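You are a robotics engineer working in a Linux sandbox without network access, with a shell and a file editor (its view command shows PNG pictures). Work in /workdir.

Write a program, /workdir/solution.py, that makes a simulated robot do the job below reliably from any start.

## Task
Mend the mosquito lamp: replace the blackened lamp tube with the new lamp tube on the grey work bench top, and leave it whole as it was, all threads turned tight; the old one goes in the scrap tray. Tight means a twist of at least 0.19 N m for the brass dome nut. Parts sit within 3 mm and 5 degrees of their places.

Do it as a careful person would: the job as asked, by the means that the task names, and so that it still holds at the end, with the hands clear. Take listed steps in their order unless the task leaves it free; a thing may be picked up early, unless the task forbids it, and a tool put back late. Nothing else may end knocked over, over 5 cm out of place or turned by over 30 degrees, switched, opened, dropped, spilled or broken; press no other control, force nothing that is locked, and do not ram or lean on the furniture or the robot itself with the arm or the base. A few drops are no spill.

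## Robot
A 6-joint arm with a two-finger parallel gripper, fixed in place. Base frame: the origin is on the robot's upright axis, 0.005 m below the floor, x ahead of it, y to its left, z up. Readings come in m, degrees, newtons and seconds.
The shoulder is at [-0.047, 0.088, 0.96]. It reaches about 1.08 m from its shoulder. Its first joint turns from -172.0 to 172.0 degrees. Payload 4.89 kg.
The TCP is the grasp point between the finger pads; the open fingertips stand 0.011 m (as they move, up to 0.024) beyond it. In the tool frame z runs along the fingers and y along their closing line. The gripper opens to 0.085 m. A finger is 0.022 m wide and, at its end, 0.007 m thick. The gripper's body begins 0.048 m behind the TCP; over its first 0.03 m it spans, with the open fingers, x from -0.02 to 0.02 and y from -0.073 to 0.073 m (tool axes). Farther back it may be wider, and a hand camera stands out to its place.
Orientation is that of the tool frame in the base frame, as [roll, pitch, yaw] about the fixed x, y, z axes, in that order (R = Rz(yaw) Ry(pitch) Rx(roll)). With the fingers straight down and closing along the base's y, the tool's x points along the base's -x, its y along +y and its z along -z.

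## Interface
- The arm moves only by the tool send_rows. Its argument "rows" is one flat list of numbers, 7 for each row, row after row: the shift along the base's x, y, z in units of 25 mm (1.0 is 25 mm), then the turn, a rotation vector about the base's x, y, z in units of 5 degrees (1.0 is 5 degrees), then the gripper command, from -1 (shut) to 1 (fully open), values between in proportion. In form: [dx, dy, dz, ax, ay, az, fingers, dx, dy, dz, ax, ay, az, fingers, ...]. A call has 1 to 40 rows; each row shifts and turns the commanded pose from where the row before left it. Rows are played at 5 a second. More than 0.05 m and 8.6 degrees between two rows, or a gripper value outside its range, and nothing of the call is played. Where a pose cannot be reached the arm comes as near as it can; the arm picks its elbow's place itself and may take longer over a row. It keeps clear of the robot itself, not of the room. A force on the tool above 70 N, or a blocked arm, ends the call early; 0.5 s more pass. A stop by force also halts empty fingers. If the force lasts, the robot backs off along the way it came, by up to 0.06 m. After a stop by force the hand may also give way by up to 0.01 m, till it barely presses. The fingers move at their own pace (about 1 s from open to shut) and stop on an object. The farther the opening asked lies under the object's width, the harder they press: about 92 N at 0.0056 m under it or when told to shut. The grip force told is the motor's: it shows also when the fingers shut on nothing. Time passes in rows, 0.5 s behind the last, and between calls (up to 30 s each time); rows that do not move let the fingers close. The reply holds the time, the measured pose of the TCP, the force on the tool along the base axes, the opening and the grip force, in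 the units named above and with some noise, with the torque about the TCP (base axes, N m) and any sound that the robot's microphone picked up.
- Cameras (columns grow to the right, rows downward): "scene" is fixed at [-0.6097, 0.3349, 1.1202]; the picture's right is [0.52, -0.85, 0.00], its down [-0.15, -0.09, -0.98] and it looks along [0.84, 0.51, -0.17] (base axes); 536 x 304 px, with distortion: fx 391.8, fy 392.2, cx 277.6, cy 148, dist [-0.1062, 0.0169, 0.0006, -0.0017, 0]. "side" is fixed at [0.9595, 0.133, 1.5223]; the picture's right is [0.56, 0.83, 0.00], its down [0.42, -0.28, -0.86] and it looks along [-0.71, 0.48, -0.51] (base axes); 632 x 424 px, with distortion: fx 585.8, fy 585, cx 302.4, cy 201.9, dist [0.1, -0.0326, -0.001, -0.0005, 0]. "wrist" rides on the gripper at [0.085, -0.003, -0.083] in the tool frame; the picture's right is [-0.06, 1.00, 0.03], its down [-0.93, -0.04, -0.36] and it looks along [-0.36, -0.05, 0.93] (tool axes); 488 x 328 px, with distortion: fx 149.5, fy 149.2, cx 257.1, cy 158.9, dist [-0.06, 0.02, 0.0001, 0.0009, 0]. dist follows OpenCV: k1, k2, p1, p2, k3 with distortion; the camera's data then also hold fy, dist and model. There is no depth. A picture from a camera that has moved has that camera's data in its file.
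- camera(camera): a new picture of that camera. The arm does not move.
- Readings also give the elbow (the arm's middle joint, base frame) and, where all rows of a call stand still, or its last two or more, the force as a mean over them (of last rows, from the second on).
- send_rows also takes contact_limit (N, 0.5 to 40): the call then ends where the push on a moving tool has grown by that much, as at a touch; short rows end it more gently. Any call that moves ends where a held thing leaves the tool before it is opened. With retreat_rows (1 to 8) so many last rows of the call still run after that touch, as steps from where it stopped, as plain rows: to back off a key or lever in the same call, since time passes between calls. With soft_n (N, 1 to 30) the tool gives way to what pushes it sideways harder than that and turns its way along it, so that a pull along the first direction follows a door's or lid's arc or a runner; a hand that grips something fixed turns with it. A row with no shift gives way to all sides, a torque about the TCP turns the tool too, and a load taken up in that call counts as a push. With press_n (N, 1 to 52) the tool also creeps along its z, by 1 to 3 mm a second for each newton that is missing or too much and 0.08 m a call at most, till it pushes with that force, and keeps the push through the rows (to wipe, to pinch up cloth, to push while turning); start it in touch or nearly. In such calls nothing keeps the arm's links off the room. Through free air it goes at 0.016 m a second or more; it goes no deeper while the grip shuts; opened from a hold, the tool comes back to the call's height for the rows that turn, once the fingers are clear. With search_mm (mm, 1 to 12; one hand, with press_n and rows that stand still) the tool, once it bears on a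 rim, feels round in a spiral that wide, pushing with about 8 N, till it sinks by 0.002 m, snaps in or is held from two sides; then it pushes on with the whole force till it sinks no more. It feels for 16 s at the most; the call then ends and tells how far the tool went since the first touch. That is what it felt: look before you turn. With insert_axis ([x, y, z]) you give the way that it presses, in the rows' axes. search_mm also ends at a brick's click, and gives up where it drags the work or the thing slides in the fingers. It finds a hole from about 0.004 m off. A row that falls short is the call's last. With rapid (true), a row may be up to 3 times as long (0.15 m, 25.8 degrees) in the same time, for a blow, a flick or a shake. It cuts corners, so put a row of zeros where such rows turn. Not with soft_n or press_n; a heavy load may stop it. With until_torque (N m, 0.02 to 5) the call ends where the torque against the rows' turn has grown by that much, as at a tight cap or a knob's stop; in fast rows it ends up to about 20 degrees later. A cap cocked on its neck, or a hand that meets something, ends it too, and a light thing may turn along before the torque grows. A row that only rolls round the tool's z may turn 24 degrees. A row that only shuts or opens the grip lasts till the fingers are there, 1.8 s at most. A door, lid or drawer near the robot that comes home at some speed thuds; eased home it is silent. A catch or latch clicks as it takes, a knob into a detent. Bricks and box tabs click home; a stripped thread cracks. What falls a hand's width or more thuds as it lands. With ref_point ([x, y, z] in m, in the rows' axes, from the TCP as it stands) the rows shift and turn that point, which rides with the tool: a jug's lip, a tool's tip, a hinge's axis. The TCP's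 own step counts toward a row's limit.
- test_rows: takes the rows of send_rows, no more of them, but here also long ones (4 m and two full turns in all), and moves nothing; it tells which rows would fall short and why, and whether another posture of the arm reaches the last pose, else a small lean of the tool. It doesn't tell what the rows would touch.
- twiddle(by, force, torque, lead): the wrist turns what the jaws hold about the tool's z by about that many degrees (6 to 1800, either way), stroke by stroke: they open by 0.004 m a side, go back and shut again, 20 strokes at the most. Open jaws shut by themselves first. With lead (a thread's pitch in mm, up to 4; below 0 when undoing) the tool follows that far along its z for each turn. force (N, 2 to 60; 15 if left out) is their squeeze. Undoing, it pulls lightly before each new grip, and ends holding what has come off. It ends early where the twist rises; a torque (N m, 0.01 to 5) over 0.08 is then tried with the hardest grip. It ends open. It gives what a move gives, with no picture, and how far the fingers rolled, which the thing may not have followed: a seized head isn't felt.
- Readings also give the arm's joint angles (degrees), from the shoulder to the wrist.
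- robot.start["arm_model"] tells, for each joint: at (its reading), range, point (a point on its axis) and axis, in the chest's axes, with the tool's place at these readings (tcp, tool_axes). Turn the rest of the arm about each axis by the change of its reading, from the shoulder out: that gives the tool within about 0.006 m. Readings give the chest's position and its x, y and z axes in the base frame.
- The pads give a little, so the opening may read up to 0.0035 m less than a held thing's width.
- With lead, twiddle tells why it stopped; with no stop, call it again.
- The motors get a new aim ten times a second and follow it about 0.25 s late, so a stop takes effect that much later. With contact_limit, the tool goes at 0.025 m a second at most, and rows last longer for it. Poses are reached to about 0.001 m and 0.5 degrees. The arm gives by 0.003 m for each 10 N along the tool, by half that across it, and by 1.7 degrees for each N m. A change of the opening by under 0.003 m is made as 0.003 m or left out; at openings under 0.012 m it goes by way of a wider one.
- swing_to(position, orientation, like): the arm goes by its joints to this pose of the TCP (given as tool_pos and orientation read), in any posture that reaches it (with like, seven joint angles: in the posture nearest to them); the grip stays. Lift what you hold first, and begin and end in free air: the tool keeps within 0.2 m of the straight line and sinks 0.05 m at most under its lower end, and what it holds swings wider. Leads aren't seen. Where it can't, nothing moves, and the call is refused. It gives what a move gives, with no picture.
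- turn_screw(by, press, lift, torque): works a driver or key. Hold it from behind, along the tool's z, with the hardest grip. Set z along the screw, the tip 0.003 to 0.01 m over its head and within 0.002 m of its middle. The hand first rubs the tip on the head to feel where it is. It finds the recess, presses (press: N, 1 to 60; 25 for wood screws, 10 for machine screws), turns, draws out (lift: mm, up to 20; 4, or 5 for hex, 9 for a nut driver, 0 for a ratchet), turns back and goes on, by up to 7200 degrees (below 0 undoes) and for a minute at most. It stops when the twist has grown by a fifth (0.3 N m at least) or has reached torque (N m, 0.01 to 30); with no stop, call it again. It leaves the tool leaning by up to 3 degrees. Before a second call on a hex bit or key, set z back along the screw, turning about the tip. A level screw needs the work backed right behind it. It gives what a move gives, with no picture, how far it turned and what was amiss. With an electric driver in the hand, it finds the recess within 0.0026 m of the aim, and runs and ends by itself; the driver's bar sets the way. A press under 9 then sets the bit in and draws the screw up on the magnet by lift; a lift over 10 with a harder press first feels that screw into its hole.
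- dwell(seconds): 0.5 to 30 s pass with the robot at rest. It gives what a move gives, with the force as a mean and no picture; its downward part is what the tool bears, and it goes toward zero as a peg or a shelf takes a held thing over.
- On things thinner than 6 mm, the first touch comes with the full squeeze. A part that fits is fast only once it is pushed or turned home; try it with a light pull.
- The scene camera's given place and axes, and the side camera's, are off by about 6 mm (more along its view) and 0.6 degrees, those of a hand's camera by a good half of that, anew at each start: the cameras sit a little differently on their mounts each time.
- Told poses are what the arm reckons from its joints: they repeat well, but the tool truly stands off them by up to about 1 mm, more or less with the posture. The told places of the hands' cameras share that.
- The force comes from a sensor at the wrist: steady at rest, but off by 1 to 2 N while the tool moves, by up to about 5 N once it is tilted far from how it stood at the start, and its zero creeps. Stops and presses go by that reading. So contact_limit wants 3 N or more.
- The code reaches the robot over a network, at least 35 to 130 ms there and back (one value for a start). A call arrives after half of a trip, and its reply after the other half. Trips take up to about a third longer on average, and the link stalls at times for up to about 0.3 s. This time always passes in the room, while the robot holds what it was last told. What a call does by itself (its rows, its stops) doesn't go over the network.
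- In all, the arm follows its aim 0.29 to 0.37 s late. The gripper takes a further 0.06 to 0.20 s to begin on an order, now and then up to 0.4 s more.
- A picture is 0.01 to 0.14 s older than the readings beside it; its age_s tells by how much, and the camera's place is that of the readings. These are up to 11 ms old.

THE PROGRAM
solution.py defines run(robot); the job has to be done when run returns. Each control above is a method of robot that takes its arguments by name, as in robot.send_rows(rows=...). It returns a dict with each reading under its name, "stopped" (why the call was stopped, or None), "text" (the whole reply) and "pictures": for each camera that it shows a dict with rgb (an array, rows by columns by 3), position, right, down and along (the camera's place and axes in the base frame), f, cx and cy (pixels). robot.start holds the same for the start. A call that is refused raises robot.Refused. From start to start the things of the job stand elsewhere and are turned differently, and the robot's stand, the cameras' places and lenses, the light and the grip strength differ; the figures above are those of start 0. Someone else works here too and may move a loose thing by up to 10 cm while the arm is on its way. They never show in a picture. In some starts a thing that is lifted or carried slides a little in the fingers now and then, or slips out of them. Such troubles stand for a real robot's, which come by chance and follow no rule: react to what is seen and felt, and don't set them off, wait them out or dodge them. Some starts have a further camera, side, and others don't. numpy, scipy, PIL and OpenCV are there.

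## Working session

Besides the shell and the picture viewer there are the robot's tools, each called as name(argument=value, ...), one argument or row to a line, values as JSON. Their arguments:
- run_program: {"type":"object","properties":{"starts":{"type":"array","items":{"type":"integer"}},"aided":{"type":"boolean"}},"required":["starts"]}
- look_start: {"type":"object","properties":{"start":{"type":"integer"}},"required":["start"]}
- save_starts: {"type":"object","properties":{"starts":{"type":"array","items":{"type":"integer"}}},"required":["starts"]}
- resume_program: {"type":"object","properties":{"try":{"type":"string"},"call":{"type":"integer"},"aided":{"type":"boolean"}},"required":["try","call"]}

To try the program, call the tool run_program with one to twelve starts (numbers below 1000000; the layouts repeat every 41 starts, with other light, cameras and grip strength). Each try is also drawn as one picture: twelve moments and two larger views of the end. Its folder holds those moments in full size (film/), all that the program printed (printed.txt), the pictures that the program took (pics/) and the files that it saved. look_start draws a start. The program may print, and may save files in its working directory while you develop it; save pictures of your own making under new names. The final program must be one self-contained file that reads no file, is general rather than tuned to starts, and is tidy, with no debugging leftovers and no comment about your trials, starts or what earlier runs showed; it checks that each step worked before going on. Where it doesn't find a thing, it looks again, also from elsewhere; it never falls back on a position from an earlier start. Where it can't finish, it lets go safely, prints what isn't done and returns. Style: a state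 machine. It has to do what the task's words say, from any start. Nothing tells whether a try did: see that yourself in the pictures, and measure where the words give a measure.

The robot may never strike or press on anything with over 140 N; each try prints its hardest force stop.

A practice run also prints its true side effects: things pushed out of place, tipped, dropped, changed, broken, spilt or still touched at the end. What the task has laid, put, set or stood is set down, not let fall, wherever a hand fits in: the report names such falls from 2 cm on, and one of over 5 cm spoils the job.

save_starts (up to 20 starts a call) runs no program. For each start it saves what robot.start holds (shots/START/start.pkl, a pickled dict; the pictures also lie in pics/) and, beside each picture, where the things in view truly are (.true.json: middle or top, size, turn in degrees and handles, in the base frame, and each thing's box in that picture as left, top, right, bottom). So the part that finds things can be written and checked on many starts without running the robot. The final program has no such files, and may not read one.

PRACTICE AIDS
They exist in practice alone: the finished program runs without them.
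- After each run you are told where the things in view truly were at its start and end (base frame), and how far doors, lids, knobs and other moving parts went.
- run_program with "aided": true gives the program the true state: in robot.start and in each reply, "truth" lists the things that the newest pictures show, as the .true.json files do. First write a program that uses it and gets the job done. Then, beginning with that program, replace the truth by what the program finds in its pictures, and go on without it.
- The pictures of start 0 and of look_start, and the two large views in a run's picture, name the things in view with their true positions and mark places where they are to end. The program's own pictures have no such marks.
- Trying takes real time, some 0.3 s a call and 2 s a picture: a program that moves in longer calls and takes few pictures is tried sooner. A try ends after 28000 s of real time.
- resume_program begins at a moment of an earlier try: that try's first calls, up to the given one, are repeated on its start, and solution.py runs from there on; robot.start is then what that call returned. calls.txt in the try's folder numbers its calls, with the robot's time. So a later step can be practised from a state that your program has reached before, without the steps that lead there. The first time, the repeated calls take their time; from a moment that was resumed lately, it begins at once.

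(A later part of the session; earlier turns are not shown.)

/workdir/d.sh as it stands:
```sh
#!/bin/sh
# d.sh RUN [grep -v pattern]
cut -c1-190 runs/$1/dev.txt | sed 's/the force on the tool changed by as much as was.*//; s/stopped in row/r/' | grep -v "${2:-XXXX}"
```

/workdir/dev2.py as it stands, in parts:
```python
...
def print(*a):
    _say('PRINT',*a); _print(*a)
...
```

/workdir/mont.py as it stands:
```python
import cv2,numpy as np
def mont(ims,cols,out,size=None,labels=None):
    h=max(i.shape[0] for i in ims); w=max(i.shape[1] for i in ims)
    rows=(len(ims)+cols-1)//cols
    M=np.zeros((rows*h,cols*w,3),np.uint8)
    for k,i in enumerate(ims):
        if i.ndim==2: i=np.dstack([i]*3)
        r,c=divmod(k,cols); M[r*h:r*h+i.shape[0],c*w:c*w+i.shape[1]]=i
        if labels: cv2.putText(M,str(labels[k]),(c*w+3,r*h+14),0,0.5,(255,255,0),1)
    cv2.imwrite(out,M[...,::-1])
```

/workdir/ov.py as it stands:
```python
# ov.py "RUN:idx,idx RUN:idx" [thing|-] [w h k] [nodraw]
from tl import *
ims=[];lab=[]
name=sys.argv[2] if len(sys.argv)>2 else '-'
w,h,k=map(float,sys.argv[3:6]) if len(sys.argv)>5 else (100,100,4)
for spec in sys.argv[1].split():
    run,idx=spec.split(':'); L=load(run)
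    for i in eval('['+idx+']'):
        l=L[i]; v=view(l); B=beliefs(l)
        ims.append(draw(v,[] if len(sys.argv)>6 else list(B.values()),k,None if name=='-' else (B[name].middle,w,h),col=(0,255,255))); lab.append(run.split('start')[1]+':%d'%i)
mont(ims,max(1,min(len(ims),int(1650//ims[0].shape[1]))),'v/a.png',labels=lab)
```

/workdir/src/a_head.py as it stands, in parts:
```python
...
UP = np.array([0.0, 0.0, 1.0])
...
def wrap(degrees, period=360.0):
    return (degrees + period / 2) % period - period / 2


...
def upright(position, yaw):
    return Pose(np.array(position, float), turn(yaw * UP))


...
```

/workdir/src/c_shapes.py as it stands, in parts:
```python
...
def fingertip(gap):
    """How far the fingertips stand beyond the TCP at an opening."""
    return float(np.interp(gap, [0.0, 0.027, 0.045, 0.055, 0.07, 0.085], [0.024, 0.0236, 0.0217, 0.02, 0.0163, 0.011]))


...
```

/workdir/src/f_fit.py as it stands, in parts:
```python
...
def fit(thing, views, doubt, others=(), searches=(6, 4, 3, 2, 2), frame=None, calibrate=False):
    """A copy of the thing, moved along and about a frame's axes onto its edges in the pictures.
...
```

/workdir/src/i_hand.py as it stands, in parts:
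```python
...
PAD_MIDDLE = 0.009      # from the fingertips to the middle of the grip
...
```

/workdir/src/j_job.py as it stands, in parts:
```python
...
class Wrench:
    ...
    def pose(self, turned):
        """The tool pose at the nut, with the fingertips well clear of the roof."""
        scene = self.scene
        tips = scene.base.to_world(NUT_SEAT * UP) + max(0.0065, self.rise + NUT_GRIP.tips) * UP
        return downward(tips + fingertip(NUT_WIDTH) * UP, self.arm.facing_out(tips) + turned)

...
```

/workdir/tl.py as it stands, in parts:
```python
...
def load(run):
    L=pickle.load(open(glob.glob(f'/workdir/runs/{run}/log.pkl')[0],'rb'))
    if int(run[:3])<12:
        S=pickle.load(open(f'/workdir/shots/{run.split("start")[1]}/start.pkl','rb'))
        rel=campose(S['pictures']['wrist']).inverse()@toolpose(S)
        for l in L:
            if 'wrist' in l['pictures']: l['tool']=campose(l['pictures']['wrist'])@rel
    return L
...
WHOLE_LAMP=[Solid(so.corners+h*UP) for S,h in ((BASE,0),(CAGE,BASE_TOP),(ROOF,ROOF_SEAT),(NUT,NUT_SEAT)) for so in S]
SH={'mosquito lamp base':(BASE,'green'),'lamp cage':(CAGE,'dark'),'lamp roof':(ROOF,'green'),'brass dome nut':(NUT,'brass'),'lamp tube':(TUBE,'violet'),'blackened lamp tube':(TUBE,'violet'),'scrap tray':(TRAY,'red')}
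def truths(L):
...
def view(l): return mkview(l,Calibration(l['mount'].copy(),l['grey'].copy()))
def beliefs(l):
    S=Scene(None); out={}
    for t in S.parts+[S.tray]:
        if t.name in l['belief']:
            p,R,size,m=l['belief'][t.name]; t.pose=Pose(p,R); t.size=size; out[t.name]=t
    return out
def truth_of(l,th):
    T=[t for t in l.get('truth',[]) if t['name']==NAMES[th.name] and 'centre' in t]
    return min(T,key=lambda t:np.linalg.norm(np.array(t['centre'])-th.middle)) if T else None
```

```bash
cd /workdir && for s in 9; do ./d.sh 013_start$s 'stop r' | sed -n '/STATE fit_cage/,$p' | head -12;  ./d.sh 013_start$s | grep SLID; done; for s in 13 12; do echo == $s; ./d.sh 013_start$s 'stop r' | sed -n '/STATE fit_new_tube/,$p' | grep -v "touch True bottom 3" | head -24; done; grep -h "sound\|heard" runs/013_start*/dev.txt | cut -c1-250 | head
```

```text
 501.9 #215 STATE fit_cage
 510.4 #219   recognise cage pic 40 2 0.71/0.87@0 0.45/0.49@23 0.43/0.48@18 0.43/0.57@20 ERR[0.2 -0.5 -1.1] yaw -0.0 tilt 0.0/0
 518.1 #222   confirm cage pic 41 0.71/0.89@0 d [-0.1 0.1] 0.2 ERR[0.1 -0.4 -1.1] yaw 0.2 tilt 0.0/0
 528.3 #226   close cage gap-w 0.0 16.9 [ 0.16  0.72 -0.21] j6 -4
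 535.2 #229 PRINT fit_cage: the cage slipped out
 535.2 #229 STATE recover
 535.2 #230       stop  [0.7, 0.3, 0.1] z 0.2338 ['heard: thud']
 547.7 #236   recognise cage pic 43 2 0.40/0.19@0 0.34/0.44@17 0.31/0.25@18 0.31/0.40@27 NONE
 565.4 #248   recognise cage pic 49 6 0.41/0.69@0 0.37/0.45@23 0.36/0.52@25 0.34/0.63@15 NONE
 587.6 #260   recognise cage pic 55 6 0.35/0.51@0 0.34/0.54@13 0.32/0.69@17 0.31/0.55@21 NONE
 587.6 #260 PRINT fit_cage: the cage is not to be found
 587.6 #260 STATE recover
 265.8 #127   study dome nut pic 19 0.68 0.68 0.29 0.22 ERR[0.4 0.2 -0.4] yaw 0.0 tilt 0.3/0 SLID [0.3 -0.1 1.7] [0.0 0.2 -0.0] -> ERR[0.4 -0.1 -2.1] yaw 0.0 tilt 0.5/0
 351.7 #157   study cage pic 25 0.50 0.86 0.86 0.51 ERR[0.7 -0.4 10.3] yaw 0.1 tilt 0.3/1 SLID [-1.0 -0.5 12.9] [0.4 -0.4 0.1] -> ERR[1.3 0.0 -2.6] yaw -0.0 tilt 0.8/1
== 13
 434.2 #196 STATE fit_new_tube
 441.6 #200   recognise new tube pic 34 2 0.53/0.79@0 0.43/0.41@127 0.42/0.59@6 0.39/0.67@4 ERR[-0.8 0.3 0.1] yaw 3.0 tilt 0.0/0
 449.1 #203   confirm new tube pic 35 0.60/0.93@0 d [0.8 -0.5] -1.4 ERR[-0.0 -0.2 0.1] yaw 1.7 tilt 0.0/0
 458.8 #207   close new tube gap-w -0.1 23.0 [0.89 0.61 0.67] j6 87
 470.8 #211   study new tube pic 36 0.66 0.66 0.58 0.63 ERR[-1.1 1.1 0.2] yaw 0.9 tilt 0.2/0 
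 470.8 #211 PRINT fit_new_tube: the lamp is not where it was
 470.8 #211 STATE recover
 476.3 #214   study new tube pic 37 0.51 0.51 0.44 0.49 ERR[0.3 0.8 -0.4] yaw 1.3 tilt 0.3/0 
 489.5 #216     touch True bottom 0.1
 493.9 #219   confirm new tube pic 38 0.52/0.84@0 d [-1.1 -0.7] -0.1 ERR[-0.4 0.1 0.1] yaw 1.1 tilt 0.0/0
 501.9 #223   recognise lamp base pic 40 2 0.72/0.37@0 0.41/0.53@34 0.35/0.39@32 0.33/0.39@27 ERR[-0.1 0.1 -0.7] yaw -0.3 tilt 0.0/0
 501.9 #223 STATE fit_new_tube
 509.6 #227   recognise new tube pic 42 2 0.52/0.82@0 0.34/0.67@2 0.34/0.00@125 0.27/0.65@2 ERR[-0.4 0.5 0.1] yaw -0.2 tilt 0.0/0
 517.0 #230   confirm new tube pic 43 0.55/0.93@0 d [-0.3 -0.4] 0.5 ERR[-0.7 0.1 0.1] yaw 0.3 tilt 0.0/0
 528.8 #236   close new tube gap-w -0.1 23.6 [ 0.88 -0.17  0.03] j6 4
 539.3 #240   study new tube pic 44 0.66 0.67 0.41 0.59 ERR[0.2 0.4 -0.3] yaw 0.3 tilt 0.0/0 
 539.3 #240 PRINT fit_new_tube: the lamp is not where it was
 539.3 #240 STATE recover
 544.8 #243   study new tube pic 45 0.50 0.49 0.40 0.47 ERR[-0.1 0.4 0.1] yaw 0.8 tilt 0.1/0 
 558.0 #245     touch True bottom 0.0
 562.4 #248   confirm new tube pic 46 0.52/0.79@0 d [-0.4 -0.2] 0.1 ERR[-1.1 0.5 0.1] yaw -0.1 tilt 0.0/0
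 570.3 #252   recognise lamp base pic 48 2 0.72/0.38@0 0.40/0.55@33 0.34/0.39@32 0.31/0.39@28 ERR[-0.3 0.1 -0.7] yaw -0.2 tilt 0.0/0
 570.3 #252 STATE fit_new_tube
 577.9 #256   recognise new tube pic 50 2 0.51/0.85@0 0.36/0.70@2 0.34/0.00@126 0.28/0.67@1 ERR[-0.8 0.9 0.1] yaw -0.0 tilt 0.0/0
== 12
 467.1 #209 STATE fit_new_tube
 475.1 #213   recognise new tube pic 34 2 0.51/0.68@0 0.41/0.46@97 0.40/0.56@5 0.39/0.43@96 ERR[-0.0 -0.3 -0.2] yaw 1.4 tilt 0.0/0
 482.3 #216   confirm new tube pic 35 0.63/0.90@0 d [-0.4 -0.1] -1.1 ERR[-0.4 -0.4 -0.2] yaw 0.3 tilt 0.0/0
 490.4 #219   close new tube gap-w -0.3 18.4 [0.76 0.89 0.08] j6 -72
 499.9 #223   study new tube pic 36 0.62 0.59 0.59 0.54 ERR[-0.4 -0.0 -0.4] yaw 5.4 tilt 0.1/0 
 499.9 #223   confirm lamp base pic 36 0.65/0.29@0 d [1.5 0.1] -0.4 ERR[1.5 -0.8 -0.3] yaw 0.0 tilt 0.0/0
 507.2 #225   study new tube pic 37 0.60 0.60 0.46 0.56 ERR[-0.5 -0.6 -0.2] yaw 5.4 tilt 0.1/0 
 611.0 #303 PRINT fit_new_tube: the new tube did not go into its seat
 611.0 #303 STATE recover
 618.0 #306   study new tube pic 38 0.54 0.54 0.48 0.48 ERR[-0.1 0.1 0.2] yaw 6.0 tilt 0.1/0 
 631.3 #308     touch True bottom 0.0
 635.9 #311   confirm new tube pic 39 0.48/0.72@0 d [-0.7 0.0] -1.3 ERR[-0.3 -0.0 -0.2] yaw 4.6 tilt 0.0/0
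 644.1 #315   recognise lamp base pic 41 2 0.74/0.35@0 0.37/0.38@26 0.36/0.50@28 0.29/0.41@27 ERR[-0.3 -0.6 -0.3] yaw 0.3 tilt 0.0/0
 644.1 #315 STATE fit_new_tube
 652.6 #319   recognise new tube pic 43 2 0.55/0.65@0 0.37/0.66@2 0.35/0.54@2 0.31/0.50@6 ERR[0.2 0.4 -0.2] yaw -1.5 tilt 0.0/0
 659.9 #322   confirm new tube pic 44 0.50/0.91@0 d [0.1 -0.1] 1.2 ERR[0.3 0.3 -0.2] yaw -0.3 tilt 0.0/0
 669.8 #326   close new tube gap-w -0.3 18.9 [1.19 0.35 0.52] j6 20
 680.7 #330   study new tube pic 45 0.66 0.64 0.64 0.63 ERR[-0.2 0.2 -0.0] yaw 0.2 tilt 0.1/0 
 680.7 #330 PRINT fit_new_tube: the lamp is not where it was
 680.7 #330 STATE recover
 686.5 #333   study new tube pic 46 0.60 0.60 0.55 0.57 ERR[0.3 0.4 -0.6] yaw 0.2 tilt 0.2/0 
 699.9 #335     touch True bottom 0.0
 704.5 #338   confirm new tube pic 47 0.51/0.73@0 d [-0.3 -0.1] 0.3 ERR[-0.7 -0.1 -0.2] yaw 0.4 tilt 0.0/0
 712.7 #342   recognise lamp base pic 49 2 0.73/0.37@0 0.37/0.37@25 0.36/0.52@27 0.29/0.41@26 ERR[-0.3 -0.6 -0.3] yaw 0.3 tilt 0.0/0
 962.5 #446       stop  [1.2, 0.1, 0.3] z 0.2912 ['heard: thud']
 802.2 #349       stop  [1.2, 0.7, 0.4] z 0.2939 ['heard: crash, thud']
 533.3 #229       stop stopped in row 6: the held thing left the tool; the commanded pose is  [0.5, 0.6, -0.1] z 0.2338 ['heard: thud']
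 535.2 #230       stop  [0.7, 0.3, 0.1] z 0.2338 ['heard: thud']
```

```bash
cd /workdir && sed -n '224,232p' runs/013_start9/calls.txt | cut -c1-300; cat runs/013_start9/printed.txt | tail -3; ls runs/013_start9; python ov.py "013_start9:25,39,41 013_start13:36,44 013_start12:45" - 0 0 1.12
```

```text
224 524.8 s send_rows
225 526.0 s send_rows
226 528.3 s send_rows
227 530.7 s send_rows
228 533.3 s send_rows
229 535.2 s send_rows
230 536.4 s send_rows
231 537.8 s send_rows
232 539.8 s send_rows
fit_cage: the cage is not to be found
fit_cage: the cage is not to be found
Not done: blackened tube in the scrap tray; new tube fitted; lamp built up and nut tight
calls.txt
dev.txt
film
film.png
log.pkl
pics
printed.txt
solution.py
```

View /workdir/v/a.png

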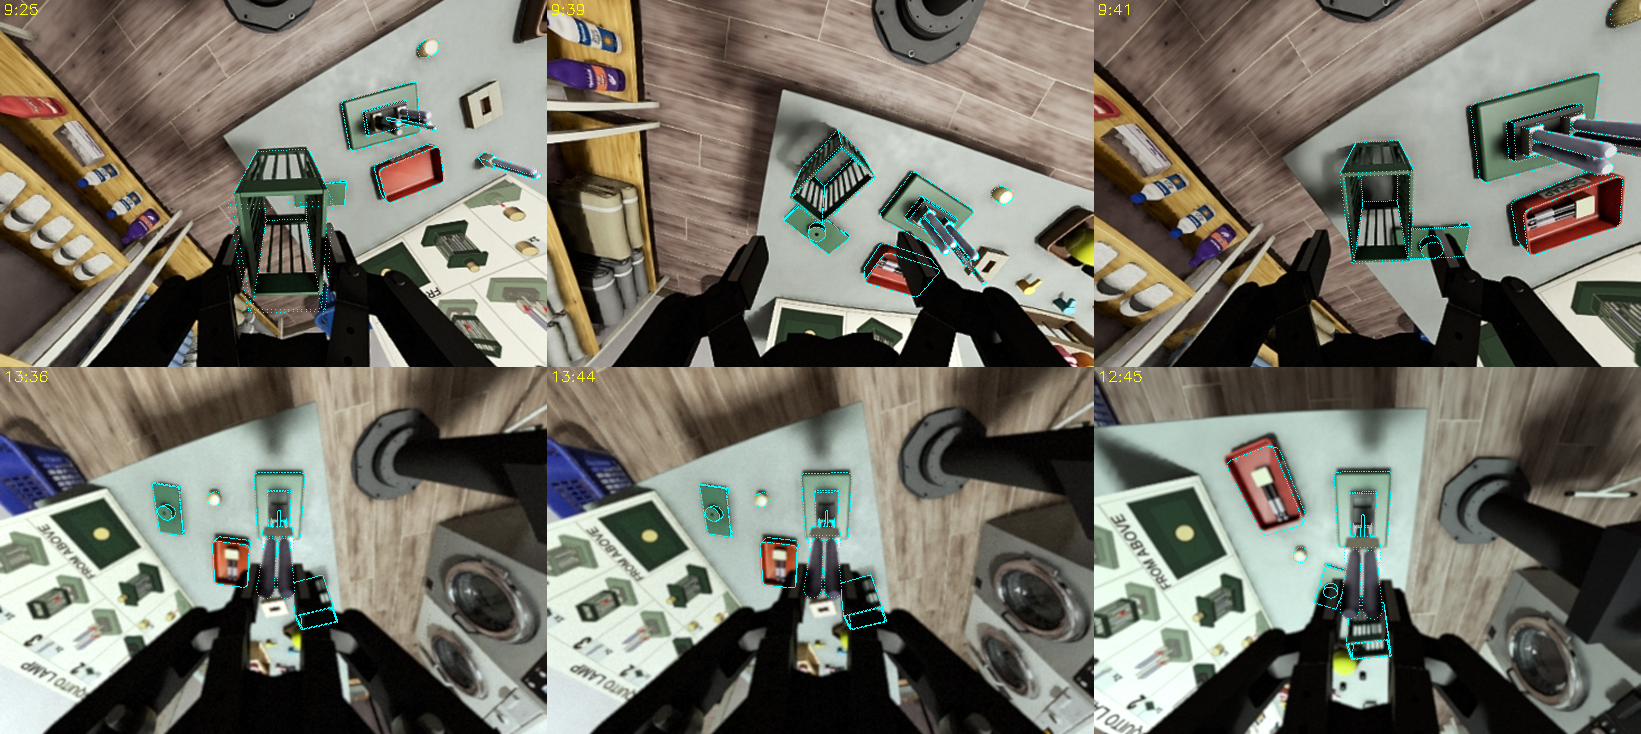

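```bash
cd /workdir && ./d.sh 013_start2 'stop r' | sed -n '/STATE fit_new_tube/,/STATE fit_roof/p' | grep -v "touch True bottom 3\|recognise lamp\|STATE" | cut -c1-170; for s in 0 6 7; do echo == $s; ./d.sh 013_start$s 'stop r' | grep  "wrench\|comes_off\|dome nut" | cut -c1-220; done
```

```text
 488.3 #219   recognise new tube pic 34 2 0.69/0.72@0 0.52/0.70@0 0.44/0.60@4 0.35/0.29@102 ERR[-1.2 0.2 -0.8] yaw 1.4 tilt 0.0/0
 497.8 #222   confirm new tube pic 35 0.77/0.88@0 d [0.0 0.0] -0.9 ERR[-1.2 0.3 -0.8] yaw 0.5 tilt 0.0/0
 510.3 #228   close new tube gap-w 0.1 17.0 [-0.69 -0.06 -0.18] j6 58
 522.5 #232   study new tube pic 36 0.82 0.82 0.73 0.80 ERR[-0.0 0.1 -1.1] yaw 0.4 tilt 0.2/0 
 522.5 #232   confirm lamp base pic 36 0.79/0.38@0 d [0.3 0.2] -0.0 ERR[-0.6 0.1 -0.6] yaw 0.4 tilt 0.0/0
 529.8 #234   study new tube pic 37 0.74 0.54 0.56 0.62 ERR[-0.6 0.3 -0.9] yaw -6.6 tilt 0.2/0 
 638.7 #315 PRINT fit_new_tube: the new tube did not go into its seat
 645.6 #318   study new tube pic 38 0.81 0.81 0.70 0.71 ERR[-0.6 0.2 -1.0] yaw -6.9 tilt 0.1/0 
 658.9 #320     touch True bottom -0.1
 663.6 #323   confirm new tube pic 39 0.57/0.81@0 d [0.0 0.1] 2.1 ERR[-0.3 -0.8 -0.8] yaw -4.9 tilt 0.0/0
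 680.5 #331   recognise new tube pic 43 2 0.64/0.83@0 0.43/0.69@3 0.41/0.64@3 0.37/0.67@1 ERR[-0.7 -0.7 -0.8] yaw -0.6 tilt 0.0/0
 688.3 #334   confirm new tube pic 44 0.77/0.93@0 d [0.2 0.1] 0.6 ERR[-0.5 -0.6 -0.8] yaw -0.1 tilt 0.0/0
 697.2 #337   close new tube gap-w 0.1 16.9 [-0.79 -0.33 -0.16] j6 -5
 707.8 #341   study new tube pic 45 0.73 0.73 0.67 0.64 ERR[0.1 -0.4 -0.6] yaw -10.6 tilt 0.2/0 
 707.8 #341   confirm lamp base pic 45 0.78/0.42@0 d [0.3 0.3] -0.0 ERR[-0.6 0.2 -0.6] yaw 0.4 tilt 0.0/0
 715.1 #343   study new tube pic 46 0.69 0.52 0.54 0.60 ERR[-0.5 -0.2 -0.4] yaw -10.6 tilt 0.2/0 
 822.6 #423 PRINT fit_new_tube: the new tube did not go into its seat
 829.5 #426   study new tube pic 47 0.76 0.77 0.68 0.61 ERR[-0.8 -0.6 -0.6] yaw -10.9 tilt 0.4/0 SLID [-1.7 0.0 2.6] [0.1 0.5 -6.2] -> ERR[-1.0 1.6 -3.3] yaw -4.7 tilt 0.
 843.5 #428     touch True bottom -2.7
 848.1 #431   confirm new tube pic 48 0.59/0.88@0 d [0.5 -2.3] 1.9 ERR[-0.4 -0.4 -0.8] yaw -3.1 tilt 0.0/0
 864.8 #439   recognise new tube pic 52 2 0.67/0.82@0 0.46/0.73@4 0.39/0.63@3 0.39/0.62@1 ERR[-0.5 -0.4 -0.8] yaw -1.0 tilt 0.0/0
 872.5 #442   confirm new tube pic 53 0.78/0.93@0 d [0.0 0.1] 1.0 ERR[-0.5 -0.3 -0.8] yaw 0.1 tilt 0.0/0
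 881.4 #445   close new tube gap-w 0.1 16.9 [-1.01 -0.39 -0.9 ] j6 -3
 892.0 #449   study new tube pic 54 0.82 0.82 0.71 0.79 ERR[-0.5 0.3 -0.8] yaw 0.2 tilt 0.1/0 
 892.0 #449   confirm lamp base pic 54 0.80/0.33@0 d [0.1 0.1] 0.0 ERR[-0.7 0.1 -0.6] yaw 0.5 tilt 0.0/0
 899.3 #451   study new tube pic 55 0.79 0.79 0.60 0.78 ERR[-0.4 0.4 -0.6] yaw 0.2 tilt 0.2/0 
 909.6 #456     touch True bottom 19.6 seat [0.0 0.1 -0.3]
 914.0 #459   confirm new tube pic 56 0.74/0.86@0 d [0.1 -0.0] -0.7 ERR[-0.7 0.1 0.1] yaw -0.2 tilt 0.0/0
 922.1 #463   recognise cage pic 58 2 0.72/0.82@0 0.52/0.56@12 0.49/0.59@13 0.43/0.44@24 ERR[-0.6 0.6 -1.4] yaw 0.0 tilt 0.0/0
 930.1 #466   confirm cage pic 59 0.70/0.85@0 d [0.1 -0.2] 0.2 ERR[-0.5 0.3 -1.4] yaw 0.2 tilt 0.0/0
 942.9 #472   close cage gap-w -0.1 17.8 [-1.28 -0.37 -0.75] j6 -7
 953.5 #476   study cage pic 60 0.47 0.50 0.56 0.42 ERR[-0.3 0.6 23.6] yaw -0.6 tilt 0.3/0 
 953.5 #476   confirm lamp base pic 60 0.76/0.65@0 d [-0.4 -0.2] -0.0 ERR[-1.1 -0.2 -0.6] yaw 0.4 tilt 0.0/0
 960.8 #478   study cage pic 61 0.42 0.44 0.51 0.37 ERR[-0.3 -0.2 23.6] yaw -0.6 tilt 0.3/0 
 967.6 #483     touch True bottom 43.2 seat [0.1 -0.5 23.8]
 971.7 #486     touch True bottom 40.7 seat [1.1 0.3 21.3]
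 978.8 #492     touch True bottom 40.5 seat [-0.2 0.1 21.1]
 985.9 #498     touch True bottom 40.3 seat [-1.2 -1.2 20.9]
 993.1 #504     touch True bottom 40.5 seat [0.1 0.7 21.1]
1011.0 #519     touch True bottom 40.1 seat [1.7 -0.4 20.7]
1076.9 #574 PRINT fit_cage: the cage did not go into its seat
1083.7 #577   study cage pic 62 0.44 0.45 0.64 0.41 ERR[-0.7 -0.4 21.4] yaw 0.2 tilt 0.6/1 SLID [-0.1 0.3 21.6] [-0.2 1.0 -0.3] -> ERR[-0.6 0.8 -0.3] yaw 0.5 tilt 1.0/1
1096.2 #579     touch True bottom 2.5
1100.4 #582   confirm cage pic 63 0.70/0.82@0 d [-1.3 -1.5] -0.4 ERR[-1.1 -0.2 -1.4] yaw 0.2 tilt 0.0/0
1116.3 #590   recognise cage pic 67 2 0.72/0.80@0 0.53/0.54@12 0.48/0.58@14 0.44/0.55@12 ERR[-1.1 -0.1 -1.4] yaw 0.4 tilt 0.0/0
1123.9 #593   confirm cage pic 68 0.72/0.85@0 d [-0.2 -0.3] 0.3 ERR[-1.4 -0.4 -1.4] yaw 0.7 tilt 0.0/0
1136.6 #599   close cage gap-w -0.1 17.5 [-0.69  0.14 -0.7 ] j6 -7
1147.2 #603   study cage pic 69 0.81 0.81 0.56 0.71 ERR[-0.8 0.2 -1.3] yaw 0.4 tilt 0.2/0 
1147.2 #603   confirm lamp base pic 69 0.78/0.42@0 d [-0.1 -0.1] -0.0 ERR[-0.8 -0.4 -0.6] yaw 0.4 tilt 0.0/0
1154.6 #605   study cage pic 70 0.80 0.80 0.59 0.77 ERR[0.2 -0.5 -1.4] yaw 0.4 tilt 0.2/0 
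1164.5 #610     touch True bottom 19.3 seat [0.4 -0.1 -0.1]
1168.7 #613   confirm cage pic 71 0.64/0.95@0 d [-1.4 -0.8] 1.5 ERR[-1.1 -1.0 -1.1] yaw 2.0 tilt 0.0/0
== 0
 202.1 #103     comes_off False
 220.7 #114     comes_off False
 241.7 #125     comes_off True
 241.7 #125   wrench undo None rise 6.0 axis 0.5 0.1 0.1 0.1 0.0 0.2 0.1 0.1 0.1 0.3 0.0 0.3 0.2 0.2 0.2 0.1 0.0 0.0 [-0.3 -0.2 -0.7] 55.9 ERR[-0.1 0.1 -0.3] yaw -0.3 tilt 0.0/0
 247.1 #127   study dome nut pic 19 0.63 0.64 0.35 0.50 ERR[-0.1 -0.4 -0.4] yaw 0.0 tilt 0.1/0 
 265.5 #132   confirm dome nut pic 20 0.49/0.46@0 d [-0.3 -0.9] 0.0 ERR[0.5 -0.8 -0.0] yaw 0.0 tilt 0.0/0
 891.0 #460   recognise dome nut pic 66 2 0.49/0.50@0 0.32/0.01@211 ERR[3.8 -1.7 -0.0] yaw 0.0 tilt 0.0/0
 900.5 #463 PRINT fit_nut: the dome nut is not where it was
 921.8 #474   recognise dome nut pic 71 2 0.54/0.46@0 0.36/0.01@210 ERR[0.9 -0.8 -0.0] yaw 0.0 tilt 0.0/0
 932.0 #477   confirm dome nut pic 72 0.69/0.93@0 d [-0.2 0.1] 0.0 ERR[0.7 -0.6 -0.0] yaw 0.0 tilt 0.0/0
 939.0 #480   close dome nut gap-w -0.1 48.7 [-0.6  -0.28  0.24] j6 -7
 948.1 #484   study dome nut pic 73 0.62 0.64 0.27 0.58 ERR[0.4 -0.8 0.3] yaw 0.0 tilt 0.1/0 
 950.2 #486   study dome nut pic 74 0.61 0.60 0.24 0.60 ERR[0.5 -0.9 0.1] yaw 0.0 tilt 0.1/0 
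 957.9 #491   confirm dome nut pic 75 0.73/0.97@0 d [0.3 -0.4] 0.0 ERR[-0.4 -1.0 0.4] yaw 0.0 tilt 0.0/0
1154.1 #575   wrench run_down None rise 0.0 axis 0.4 0.1 0.1 0.0 0.3 0.4 0.3 0.2 0.0 0.2 0.0 0.3 0.1 0.0 0.0 0.0 0.0 0.1 0.1 0.1 [-0.7 -1.2  2.4] 56.0 ERR[-0.2 -0.1 -0.3] yaw -0.1 tilt 0.0/0
1195.7 #614   wrench tighten 0.255 rise 0.0 axis 0.1 [ 0.25 -0.14  3.27] 89.9 ERR[-0.3 -0.1 -0.3] yaw -0.1 tilt 0.0/0
== 6
 278.0 #132     comes_off True
 278.0 #132   wrench undo None rise 6.0 axis 0.1 0.1 0.2 0.0 0.0 0.1 0.1 0.1 0.0 0.3 0.0 0.0 0.1 0.2 [ 0.3  0.7 -0.1] 35.2 ERR[-0.2 -0.5 -0.8] yaw 0.2 tilt 0.0/0
 282.8 #134   study dome nut pic 32 0.70 0.69 0.47 0.66 ERR[-0.3 0.2 -1.7] yaw 0.0 tilt 0.1/0 
 301.3 #139   confirm dome nut pic 33 0.52/0.42@0 d [0.0 -0.5] 0.0 ERR[-0.0 -0.5 -1.1] yaw 0.0 tilt 0.0/0
 697.3 #307   recognise dome nut pic 70 2 0.62/0.42@0 0.22/0.08@220 ERR[-0.4 -0.4 -1.1] yaw 0.0 tilt 0.0/0
 707.1 #310   confirm dome nut pic 71 0.76/0.84@0 d [0.1 0.1] 0.0 ERR[-0.3 -0.2 -1.1] yaw 0.0 tilt 0.0/0
 717.6 #316   close dome nut gap-w 0.3 27.1 [-0.23  0.9  -0.04] j6 11
 727.0 #320   study dome nut pic 72 0.72 0.71 0.33 0.70 ERR[-0.3 -0.1 -0.8] yaw 0.0 tilt 0.2/0 
 728.9 #322   study dome nut pic 73 0.70 0.69 0.35 0.68 ERR[-0.3 -0.1 -1.0] yaw 0.0 tilt 0.2/0 
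 747.6 #336   confirm dome nut pic 74 0.75/0.86@0 d [-0.8 -0.5] 0.0 ERR[-0.9 -1.1 0.7] yaw 0.0 tilt 0.0/0
 928.1 #417   wrench run_down None rise 0.0 axis 0.3 0.2 0.0 0.1 0.2 0.1 0.1 0.1 0.1 0.0 0.0 0.3 0.1 0.3 0.1 0.0 0.3 0.2 0.4 0.1 [-1.   0.8  0.8] 34.3 ERR[-0.6 -0.4 -0.8] yaw 0.2 tilt 0.0/0
 974.3 #459   wrench tighten 0.27499999999999997 rise 0.0 axis 0.1 [-0.74 -0.79  3.18] 86.2 ERR[-0.4 -0.4 -0.8] yaw 0.2 tilt 0.0/0
== 7
 221.3 #104     comes_off False
 241.6 #115     comes_off False
 266.3 #129     comes_off False
 289.8 #140     comes_off True
 289.8 #140   wrench undo None rise 6.0 axis 0.1 0.1 0.1 0.0 0.1 0.1 0.0 0.1 0.0 0.0 0.1 0.1 0.2 0.1 0.2 0.1 0.7 0.1 0.1 0.3 [-0.4 -0.2 -1.3] 15.4 ERR[-0.7 0.4 -0.1] yaw -0.2 tilt 0.0/0
 295.0 #142   study dome nut pic 19 0.66 0.66 0.57 0.59 ERR[0.4 -0.9 -1.0] yaw 0.0 tilt 0.1/0 
 313.6 #147   confirm dome nut pic 20 0.53/0.34@0 d [-0.3 0.2] 0.0 ERR[-0.7 -0.0 -1.2] yaw 0.0 tilt 0.0/0
 637.8 #273   recognise dome nut pic 52 2 0.53/0.47@0 0.52/0.47@0 0.36/0.16@213 0.30/0.48@123 ERR[2.8 0.4 -1.2] yaw 0.0 tilt 0.0/0
 647.9 #276 PRINT fit_nut: the dome nut is not where it was
 670.1 #287   recognise dome nut pic 57 2 0.56/0.31@0 0.50/0.42@3 0.33/0.34@134 0.33/0.19@215 ERR[-1.0 0.5 -1.2] yaw 0.0 tilt 0.0/0
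 680.4 #290   confirm dome nut pic 58 0.77/0.81@0 d [0.4 -0.1] 0.0 ERR[-0.7 0.5 -1.2] yaw 0.0 tilt 0.0/0
 689.7 #294   close dome nut gap-w 0.5 20.4 [-0.75  0.28  0.11] j6 15
 699.3 #298   study dome nut pic 59 0.64 0.61 0.25 0.61 ERR[0.1 -0.6 -0.1] yaw 0.0 tilt 0.1/0 
 701.4 #300   study dome nut pic 60 0.61 0.58 0.45 0.58 ERR[0.0 -0.4 -0.9] yaw 0.0 tilt 0.1/0 
 713.2 #308   confirm dome nut pic 61 0.70/0.93@0 d [-0.4 0.0] 0.0 ERR[0.2 -0.1 -0.1] yaw 0.0 tilt 0.0/0
 919.9 #397   wrench run_down None rise 0.0 axis 0.3 0.2 0.1 0.1 0.0 0.0 0.1 0.1 0.0 0.1 0.1 0.1 0.2 0.1 0.0 0.1 0.1 0.2 0.1 0.0 0.1 0.1 [-1.2 -0.2 -0.3] 20.8 ERR[0.3 0.1 -0.1] yaw -0.4 tilt
 943.9 #416   wrench tighten 0.355 rise 0.0 axis 0.1 [-0.85  1.29  9.44] 50.7 ERR[0.2 0.1 -0.1] yaw -0.4 tilt 0.0/0
```

```bash
cd /workdir && cat > t12.py <<'EOF'
from tl import *
name=sys.argv[1]
rows=[]
for r in sorted(glob.glob('runs/01[23]_*')):
    L=load(r[5:])
    for i,l in enumerate(L):
        if l['held']!=name or 'wrist' not in l['pictures']: continue
        B=beliefs(l); th=B[name]; v=view(l); o=[b for b in B.values() if b is not th]; t=truth_of(l,th)
        if t is None: continue
        pads=v.hand.pose@upright((fingertip(l['finger_gap'])-PAD_MIDDLE)*UP,0)
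        out=[wrap(t['yaw']-th.pose.yaw,180)]
        for doubt,se in (([0.003,0.0005,0.004,1,4,4],(8,6,4,3,2,2)),([0.003,0.0005,0.004,1,4,15],(8,6,4,3,2,2,2)),([0.001,0.0005,0.0005,1,1,30],(3,2,2,2)),([0.001,0.0005,0.0005,1,1,30],(2,2,1.5,1.5))):
            f=fit(th,[v],np.array(doubt+[0,0,0]),o,se,frame=pads); out.append(wrap(f.pose.yaw-t['yaw'],180))
        rows.append(out)
        if abs(out[0])>3: print(r[5:],i,np.round(out,1))
rows=np.array(rows); m=abs(rows[:,0])<=3; print(len(rows),np.sqrt((rows[m]**2).mean(0)),abs(rows[m]).max(0),np.sqrt((rows[~m]**2).mean(0)))
EOF
python t12.py "new tube"; python ov.py "013_start2:36,45,46 013_start12:36,45 013_start0:36" "new tube" 50 90 5.4
```

```text
013_start0 41 [-4.8  3.6  1.4  1.6  1.4]
013_start0 42 [-11.8   9.9   0.9   0.6   0.6]
013_start0 43 [-12.1   9.2   0.8  -0.3  -0. ]
013_start12 36 [-5.4  2.3  0.1 -0.1 -0.2]
013_start12 37 [-5.4  2.6  1.   0.8  0.8]
013_start12 38 [-6.   4.   2.8  2.4  2.6]
013_start12 53 [ 6.9 -3.6 -0.5 -0.2 -0.6]
013_start12 54 [ 6.9 -3.2 -1.3 -1.  -1.2]
013_start12 62 [ 8.  -3.6 -0.8 -0.7 -0.8]
013_start12 77 [ 9.7 -7.8 -1.1 -0.9 -0.8]
013_start18 36 [-4.9  2.2  0.6  0.4  0.5]
013_start18 37 [-5.3  3.   1.7  1.6  1.6]
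013_start2 37 [ 6.6 -2.5 -0.9 -0.7 -0.8]
013_start2 38 [ 6.9 -2.3 -0.5 -0.4 -0.4]
013_start2 45 [10.6 -5.  -0.6 -0.3 -0.3]
013_start2 46 [10.6 -4.6 -0.4 -0.2 -0.2]
013_start2 47 [10.9 -4.3 -0.6 -0.3 -0.4]
58 [0.55  0.492 0.732 0.684 0.747] [1.268 1.02  1.708 1.894 2.003] [8.182 4.927 1.1   0.955 0.992]
```

View /workdir/v/a.png

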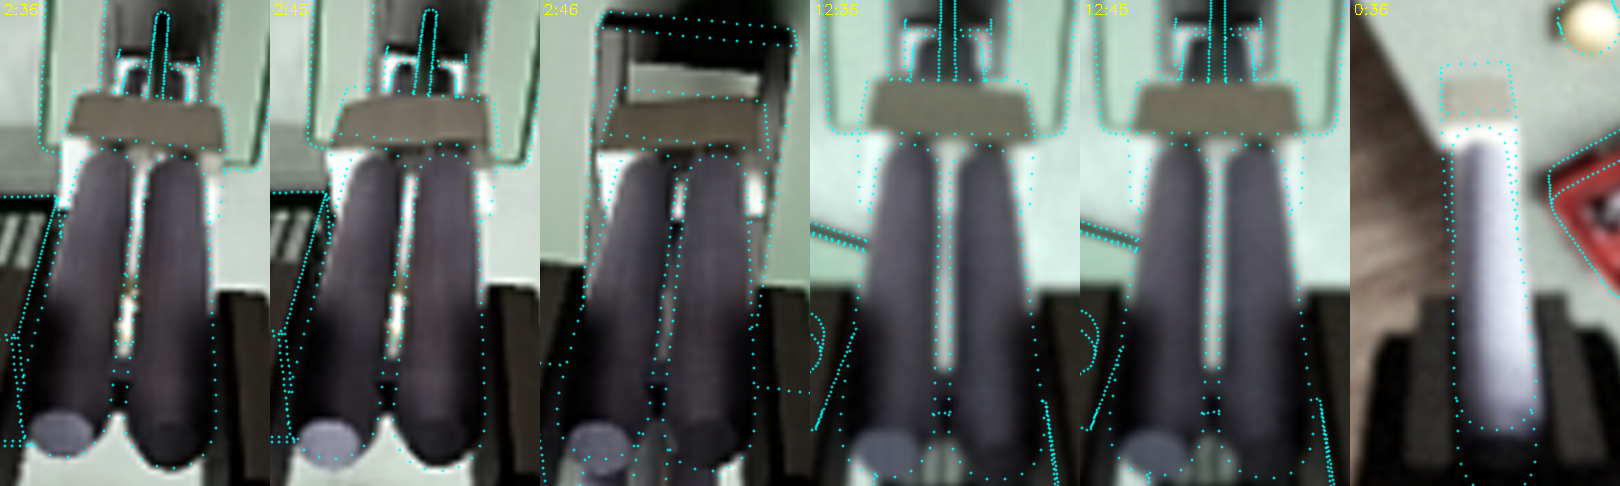

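```bash
cd /workdir && cat > st.py <<'EOF'
# summary of runs: st.py GLOB
import sys,glob,re,pickle,numpy as np
for r in sorted(glob.glob('/workdir/runs/'+sys.argv[1]),key=lambda r:(r[:18],int(r.split('start')[1]))):
    T=open(r+'/dev.txt').read().split('\n'); st=None; pr={}; ex=[]
    for l in T:
        if ' STATE ' in l: st=l.split()[-1]; pr.setdefault(st,[]).append(0)
        if 'touch' in l and 'seat' in l: pr[st][-1]+=1
        if 'SLID' in l: ex.append('slid:'+l.split('study ')[1].split(' pic')[0].split()[-1]+l.split('SLID ')[1].split(' [')[0].replace(' ',','))
        if 'wrench tighten' in l: ex.append('T=%.2f'%float(l.split('tighten')[1].split()[0]))
        if 'heard' in l: ex.append(l.split('heard:')[1].strip(" ']")+'@'+st)
        if 'Traceback' in l: ex.append('CRASH')
    print(r.split('/')[-1],' '.join(k.replace('fit_','')+str(v).replace(' ','') for k,v in pr.items() if sum(v)>1 or len(v)>1),' '.join(ex))
    if len(sys.argv)>2:
        last={}; prev=None
        for i,l in enumerate(pickle.load(open(r+'/log.pkl','rb'))):
            b=[t for t in l.get('truth',[]) if t['name']=='mosquito lamp base']
            for t in l.get('truth',[]):
                if 'centre' not in t or t['name'] in('thumb nut',) or 'pump' in t['name']: continue
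                c=np.array(t['centre']); n=t['name']
                if n=='lamp tube' and (not b or np.linalg.norm(c-b[0]['centre'])<0.04): continue
                if n in last and np.linalg.norm(last[n]-c)>0.015 and not l['held'] and not prev: print('   moved',n,i,l['tag'],(c-last[n]).round(3))
                last[n]=c
            prev=l['held']
EOF
python st.py '01[23]_*' m
```

```text
012_start4 new_tube[4] nut[17,1] slid:nut[-3.1,0.1,6.2] slid:cage[-0.9,-0.1,1.5] slid:roof[-1.3,0.3,1.1] slid:nut[2.5,0.3,-3.6] slid:nut[1.8,0.2,-1.9] slid:nut[0.4,0.0,4.8] T=0.35
012_start5 nut[17,0,1,0,0,0] recover[0,0,0,0,0] slid:nut[3.3,-0.0,-4.4] slid:cage[-0.5,0.2,1.9] slid:roof[-1.5,0.3,1.0] slid:nut[3.0,0.0,-4.7] slid:nut[2.0,0.1,-1.6] slid:nut[-3.4,0.1,8.7]
   moved brass dome nut 62 fit_nut [-0.082  0.026  0.   ]
012_start7 find_lamp[0,0] measure_lamp[0,0] recover[0,0,0,0,0] slid:nut[3.0,-0.0,-5.2] slid:nut[1.5,0.2,-1.8]
012_start10 nut[17] recover[0,0,0,0,0] slid:nut[2.5,-0.0,-3.8] slid:cage[-0.8,0.3,2.1] slid:roof[-0.9,0.1,1.2] slid:nut[3.6,-0.1,-2.9] slid:nut[2.5,-0.0,-2.8]
013_start0 new_tube[17,13] recover[0,0] roof[3] nut[0,1] slid:tube[-3.6,1.2,-0.9] slid:roof[-2.1,0.0,1.4] T=0.26
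013_start2 new_tube[17,17,1] recover[0,0,0] cage[17,1] slid:tube[-1.7,0.0,2.6] slid:cage[-0.1,0.3,21.6] T=0.34
013_start6 find_lamp[0,0] measure_lamp[0,0] new_tube[3] nut[2] T=0.27
013_start7 nut[0,1] T=0.35
013_start8  T=0.43
013_start9 cage[0,0,0,0,0] recover[0,0,0,0,0] slid:nut[0.3,-0.1,1.7] slid:cage[-1.0,-0.5,12.9] thud@fit_cage thud@recover
   moved lamp cage 42 recover [ 0.34  -0.216 -0.767]
013_start11 nut[0,1] slid:cage[-0.6,0.1,5.6] T=0.38
   moved brass dome nut 53 fit_nut [-0.051  0.044  0.   ]
013_start12 new_tube[17,0,0,0,0,0] recover[0,0,0,0,0] thud@give_up
013_start13 new_tube[0,0,0,0,0,0] recover[0,0,0,0,0] crash, thud@give_up
013_start18 new_tube[0,1] T=0.35
```

```bash
cd /workdir && ./d.sh 013_start6 | head -8; ./d.sh 013_start0 'stop r' | sed -n '/PRINT fit_new_tube/,/STATE fit_nut/p' | tail -n +7 | cut -c1-150;  python ov.py "013_start6:0,1,2,3,4,5,6,7,8" - 0 0 1.1
```

```text
   0.0 #0 STATE find_lamp
  28.6 #18   found 0.44/0.48@0 0.42/0.47@12 0.38/0.45@22 0.38/0.51@19 ERR[43.2 351.5 -12.6] yaw 17.9 tilt 0.0/0
  28.6 #18 STATE measure_lamp
  59.0 #26   lamp ERR[43.2 351.5 -12.6] yaw 17.9 tilt 0.0/0 scale 0.889 [0.0 0.0 0.0] [0.0 0.0 0.0]
  59.0 #26 STATE find_lamp
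  93.0 #44   found 0.50/0.70@0 0.33/0.66@38 0.32/0.55@30 0.32/0.69@24 ERR[2.8 -6.2 1.0] yaw 2.5 tilt 0.0/0
  93.0 #44 STATE measure_lamp
 125.5 #54   confirm lamp base pic 26 0.82/0.79@0 d [0.0 0.1] -0.0 ERR[-0.3 -0.4 1.6] yaw 0.2 tilt 0.0/0
 644.8 #321 STATE fit_new_tube
 652.6 #325   recognise new tube pic 48 2 0.50/0.69@0 0.41/0.03@153 0.39/0.63@1 0.35/0.60@9 ERR[0.4 -0.5 0.2] yaw -0.8 tilt 0.0/0
 659.7 #328   confirm new tube pic 49 0.49/0.89@0 d [-0.5 -0.2] -0.2 ERR[-0.1 -0.8 0.2] yaw -1.0 tilt 0.0/0
 670.9 #334   close new tube gap-w -0.2 35.2 [-0.3   0.16  0.7 ] j6 16
 681.3 #338   study new tube pic 50 0.66 0.66 0.58 0.63 ERR[0.3 -0.6 0.0] yaw -0.5 tilt 0.3/0 
 681.3 #338   confirm lamp base pic 50 0.69/0.20@0 d [2.3 -1.4] 0.0 ERR[2.0 -1.8 -0.3] yaw -0.2 tilt 0.0/0
 688.4 #340   study new tube pic 51 0.52 0.53 0.41 0.51 ERR[1.2 -0.1 0.7] yaw -0.5 tilt 0.3/0 
 691.8 #342     touch True bottom 33.3 seat [-0.4 0.1 13.2]
 699.0 #348     touch True bottom 33.1 seat [-0.5 0.3 13.1]
 706.2 #354     touch True bottom 33.3 seat [0.5 -0.2 13.3]
 710.2 #357     touch True bottom 33.2 seat [-0.5 1.5 13.1]
 717.4 #363     touch True bottom 33.3 seat [-0.8 -1.6 13.3]
 723.5 #368     touch True bottom 33.3 seat [0.4 -0.3 13.2]
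 727.4 #371     touch True bottom 33.2 seat [0.6 -0.1 13.1]
 731.2 #374     touch True bottom 33.5 seat [-2.1 0.3 13.4]
 738.5 #380     touch True bottom 33.4 seat [2.4 -0.6 13.3]
 745.5 #386     touch True bottom 33.4 seat [-1.4 0.6 13.3]
 750.6 #390     touch True bottom 33.3 seat [1.1 1.4 13.2]
 757.9 #396     touch True bottom 33.2 seat [1.1 -1.3 13.1]
 764.5 #399     touch True bottom 19.7 seat [-0.6 -0.6 -0.4]
 768.7 #402   confirm new tube pic 52 0.59/0.83@0 d [0.4 0.8] 0.1 ERR[0.3 -0.5 1.3] yaw -0.1 tilt 0.0/0
 768.7 #402 STATE fit_cage
 776.5 #406   recognise cage pic 54 2 0.64/0.59@0 0.45/0.51@19 0.41/0.32@17 0.36/0.37@22 ERR[0.1 -0.3 -0.4] yaw 0.2 tilt 0.0/0
 783.1 #409   confirm cage pic 55 0.67/0.85@0 d [0.1 0.6] 0.1 ERR[0.1 0.3 -0.4] yaw 0.2 tilt 0.0/0
 791.3 #412   close cage gap-w -0.1 49.5 [-0.41  0.14  0.72] j6 30
 801.2 #416   study cage pic 56 0.76 0.75 0.52 0.67 ERR[0.1 -0.2 -0.1] yaw -0.2 tilt 0.0/0 
 801.2 #416   confirm lamp base pic 56 0.69/0.24@0 d [1.1 -1.0] 0.3 ERR[0.8 -1.3 -0.3] yaw 0.2 tilt 0.0/0
 808.3 #418   study cage pic 57 0.70 0.70 0.56 0.59 ERR[0.3 -0.0 -0.3] yaw -0.2 tilt 0.0/0 
 817.9 #423     touch True bottom 19.7 seat [0.3 0.1 0.1]
 821.7 #426   confirm cage pic 58 0.54/0.76@0 d [-1.0 0.0] -0.1 ERR[-0.4 -0.3 0.2] yaw -0.3 tilt 0.0/0
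 821.7 #426 STATE fit_roof
 829.1 #430   recognise roof pic 60 2 0.60/0.76@0 0.31/0.57@24 0.31/0.47@199 0.30/0.55@18 ERR[-0.7 -0.5 -0.4] yaw -0.1 tilt 0.0/0
 838.6 #433   confirm roof pic 61 0.62/0.99@0 d [0.3 -0.1] -1.6 ERR[-0.5 -0.6 -0.4] yaw -1.7 tilt 0.0/0
 846.0 #436   close roof gap-w -0.1 42.6 [-0.51  0.29  0.66] j6 28
 855.1 #440   study roof pic 62 0.69 0.71 0.33 0.59 ERR[-0.6 -0.8 -0.7] yaw -1.4 tilt 0.0/0 
 855.1 #440   confirm lamp base pic 62 0.69/0.49@0 d [0.4 0.3] -0.0 ERR[0.1 -0.0 -0.3] yaw -0.2 tilt 0.0/0
 857.5 #442   study roof pic 63 0.77 0.77 0.41 0.56 ERR[-0.8 -0.6 0.0] yaw -1.4 tilt 0.0/0 SLID [-2.1 0.0 1.4] [-0.1 0.4 -1.5] -> ERR[0.4 1.2 -1.4] ya
 861.6 #444     touch True bottom 150.5 seat [-0.0 -0.4 26.7]
 869.5 #450     touch True bottom 151.8 seat [-0.2 1.6 28.0]
 880.0 #453     touch True bottom 121.6 seat [0.3 -1.2 -2.2]
 883.6 #456   confirm roof pic 64 0.73/0.98@0 d [-0.3 -0.4] -0.3 ERR[0.4 -0.8 0.5] yaw -0.5 tilt 0.0/0
 883.6 #456 STATE fit_nut
```

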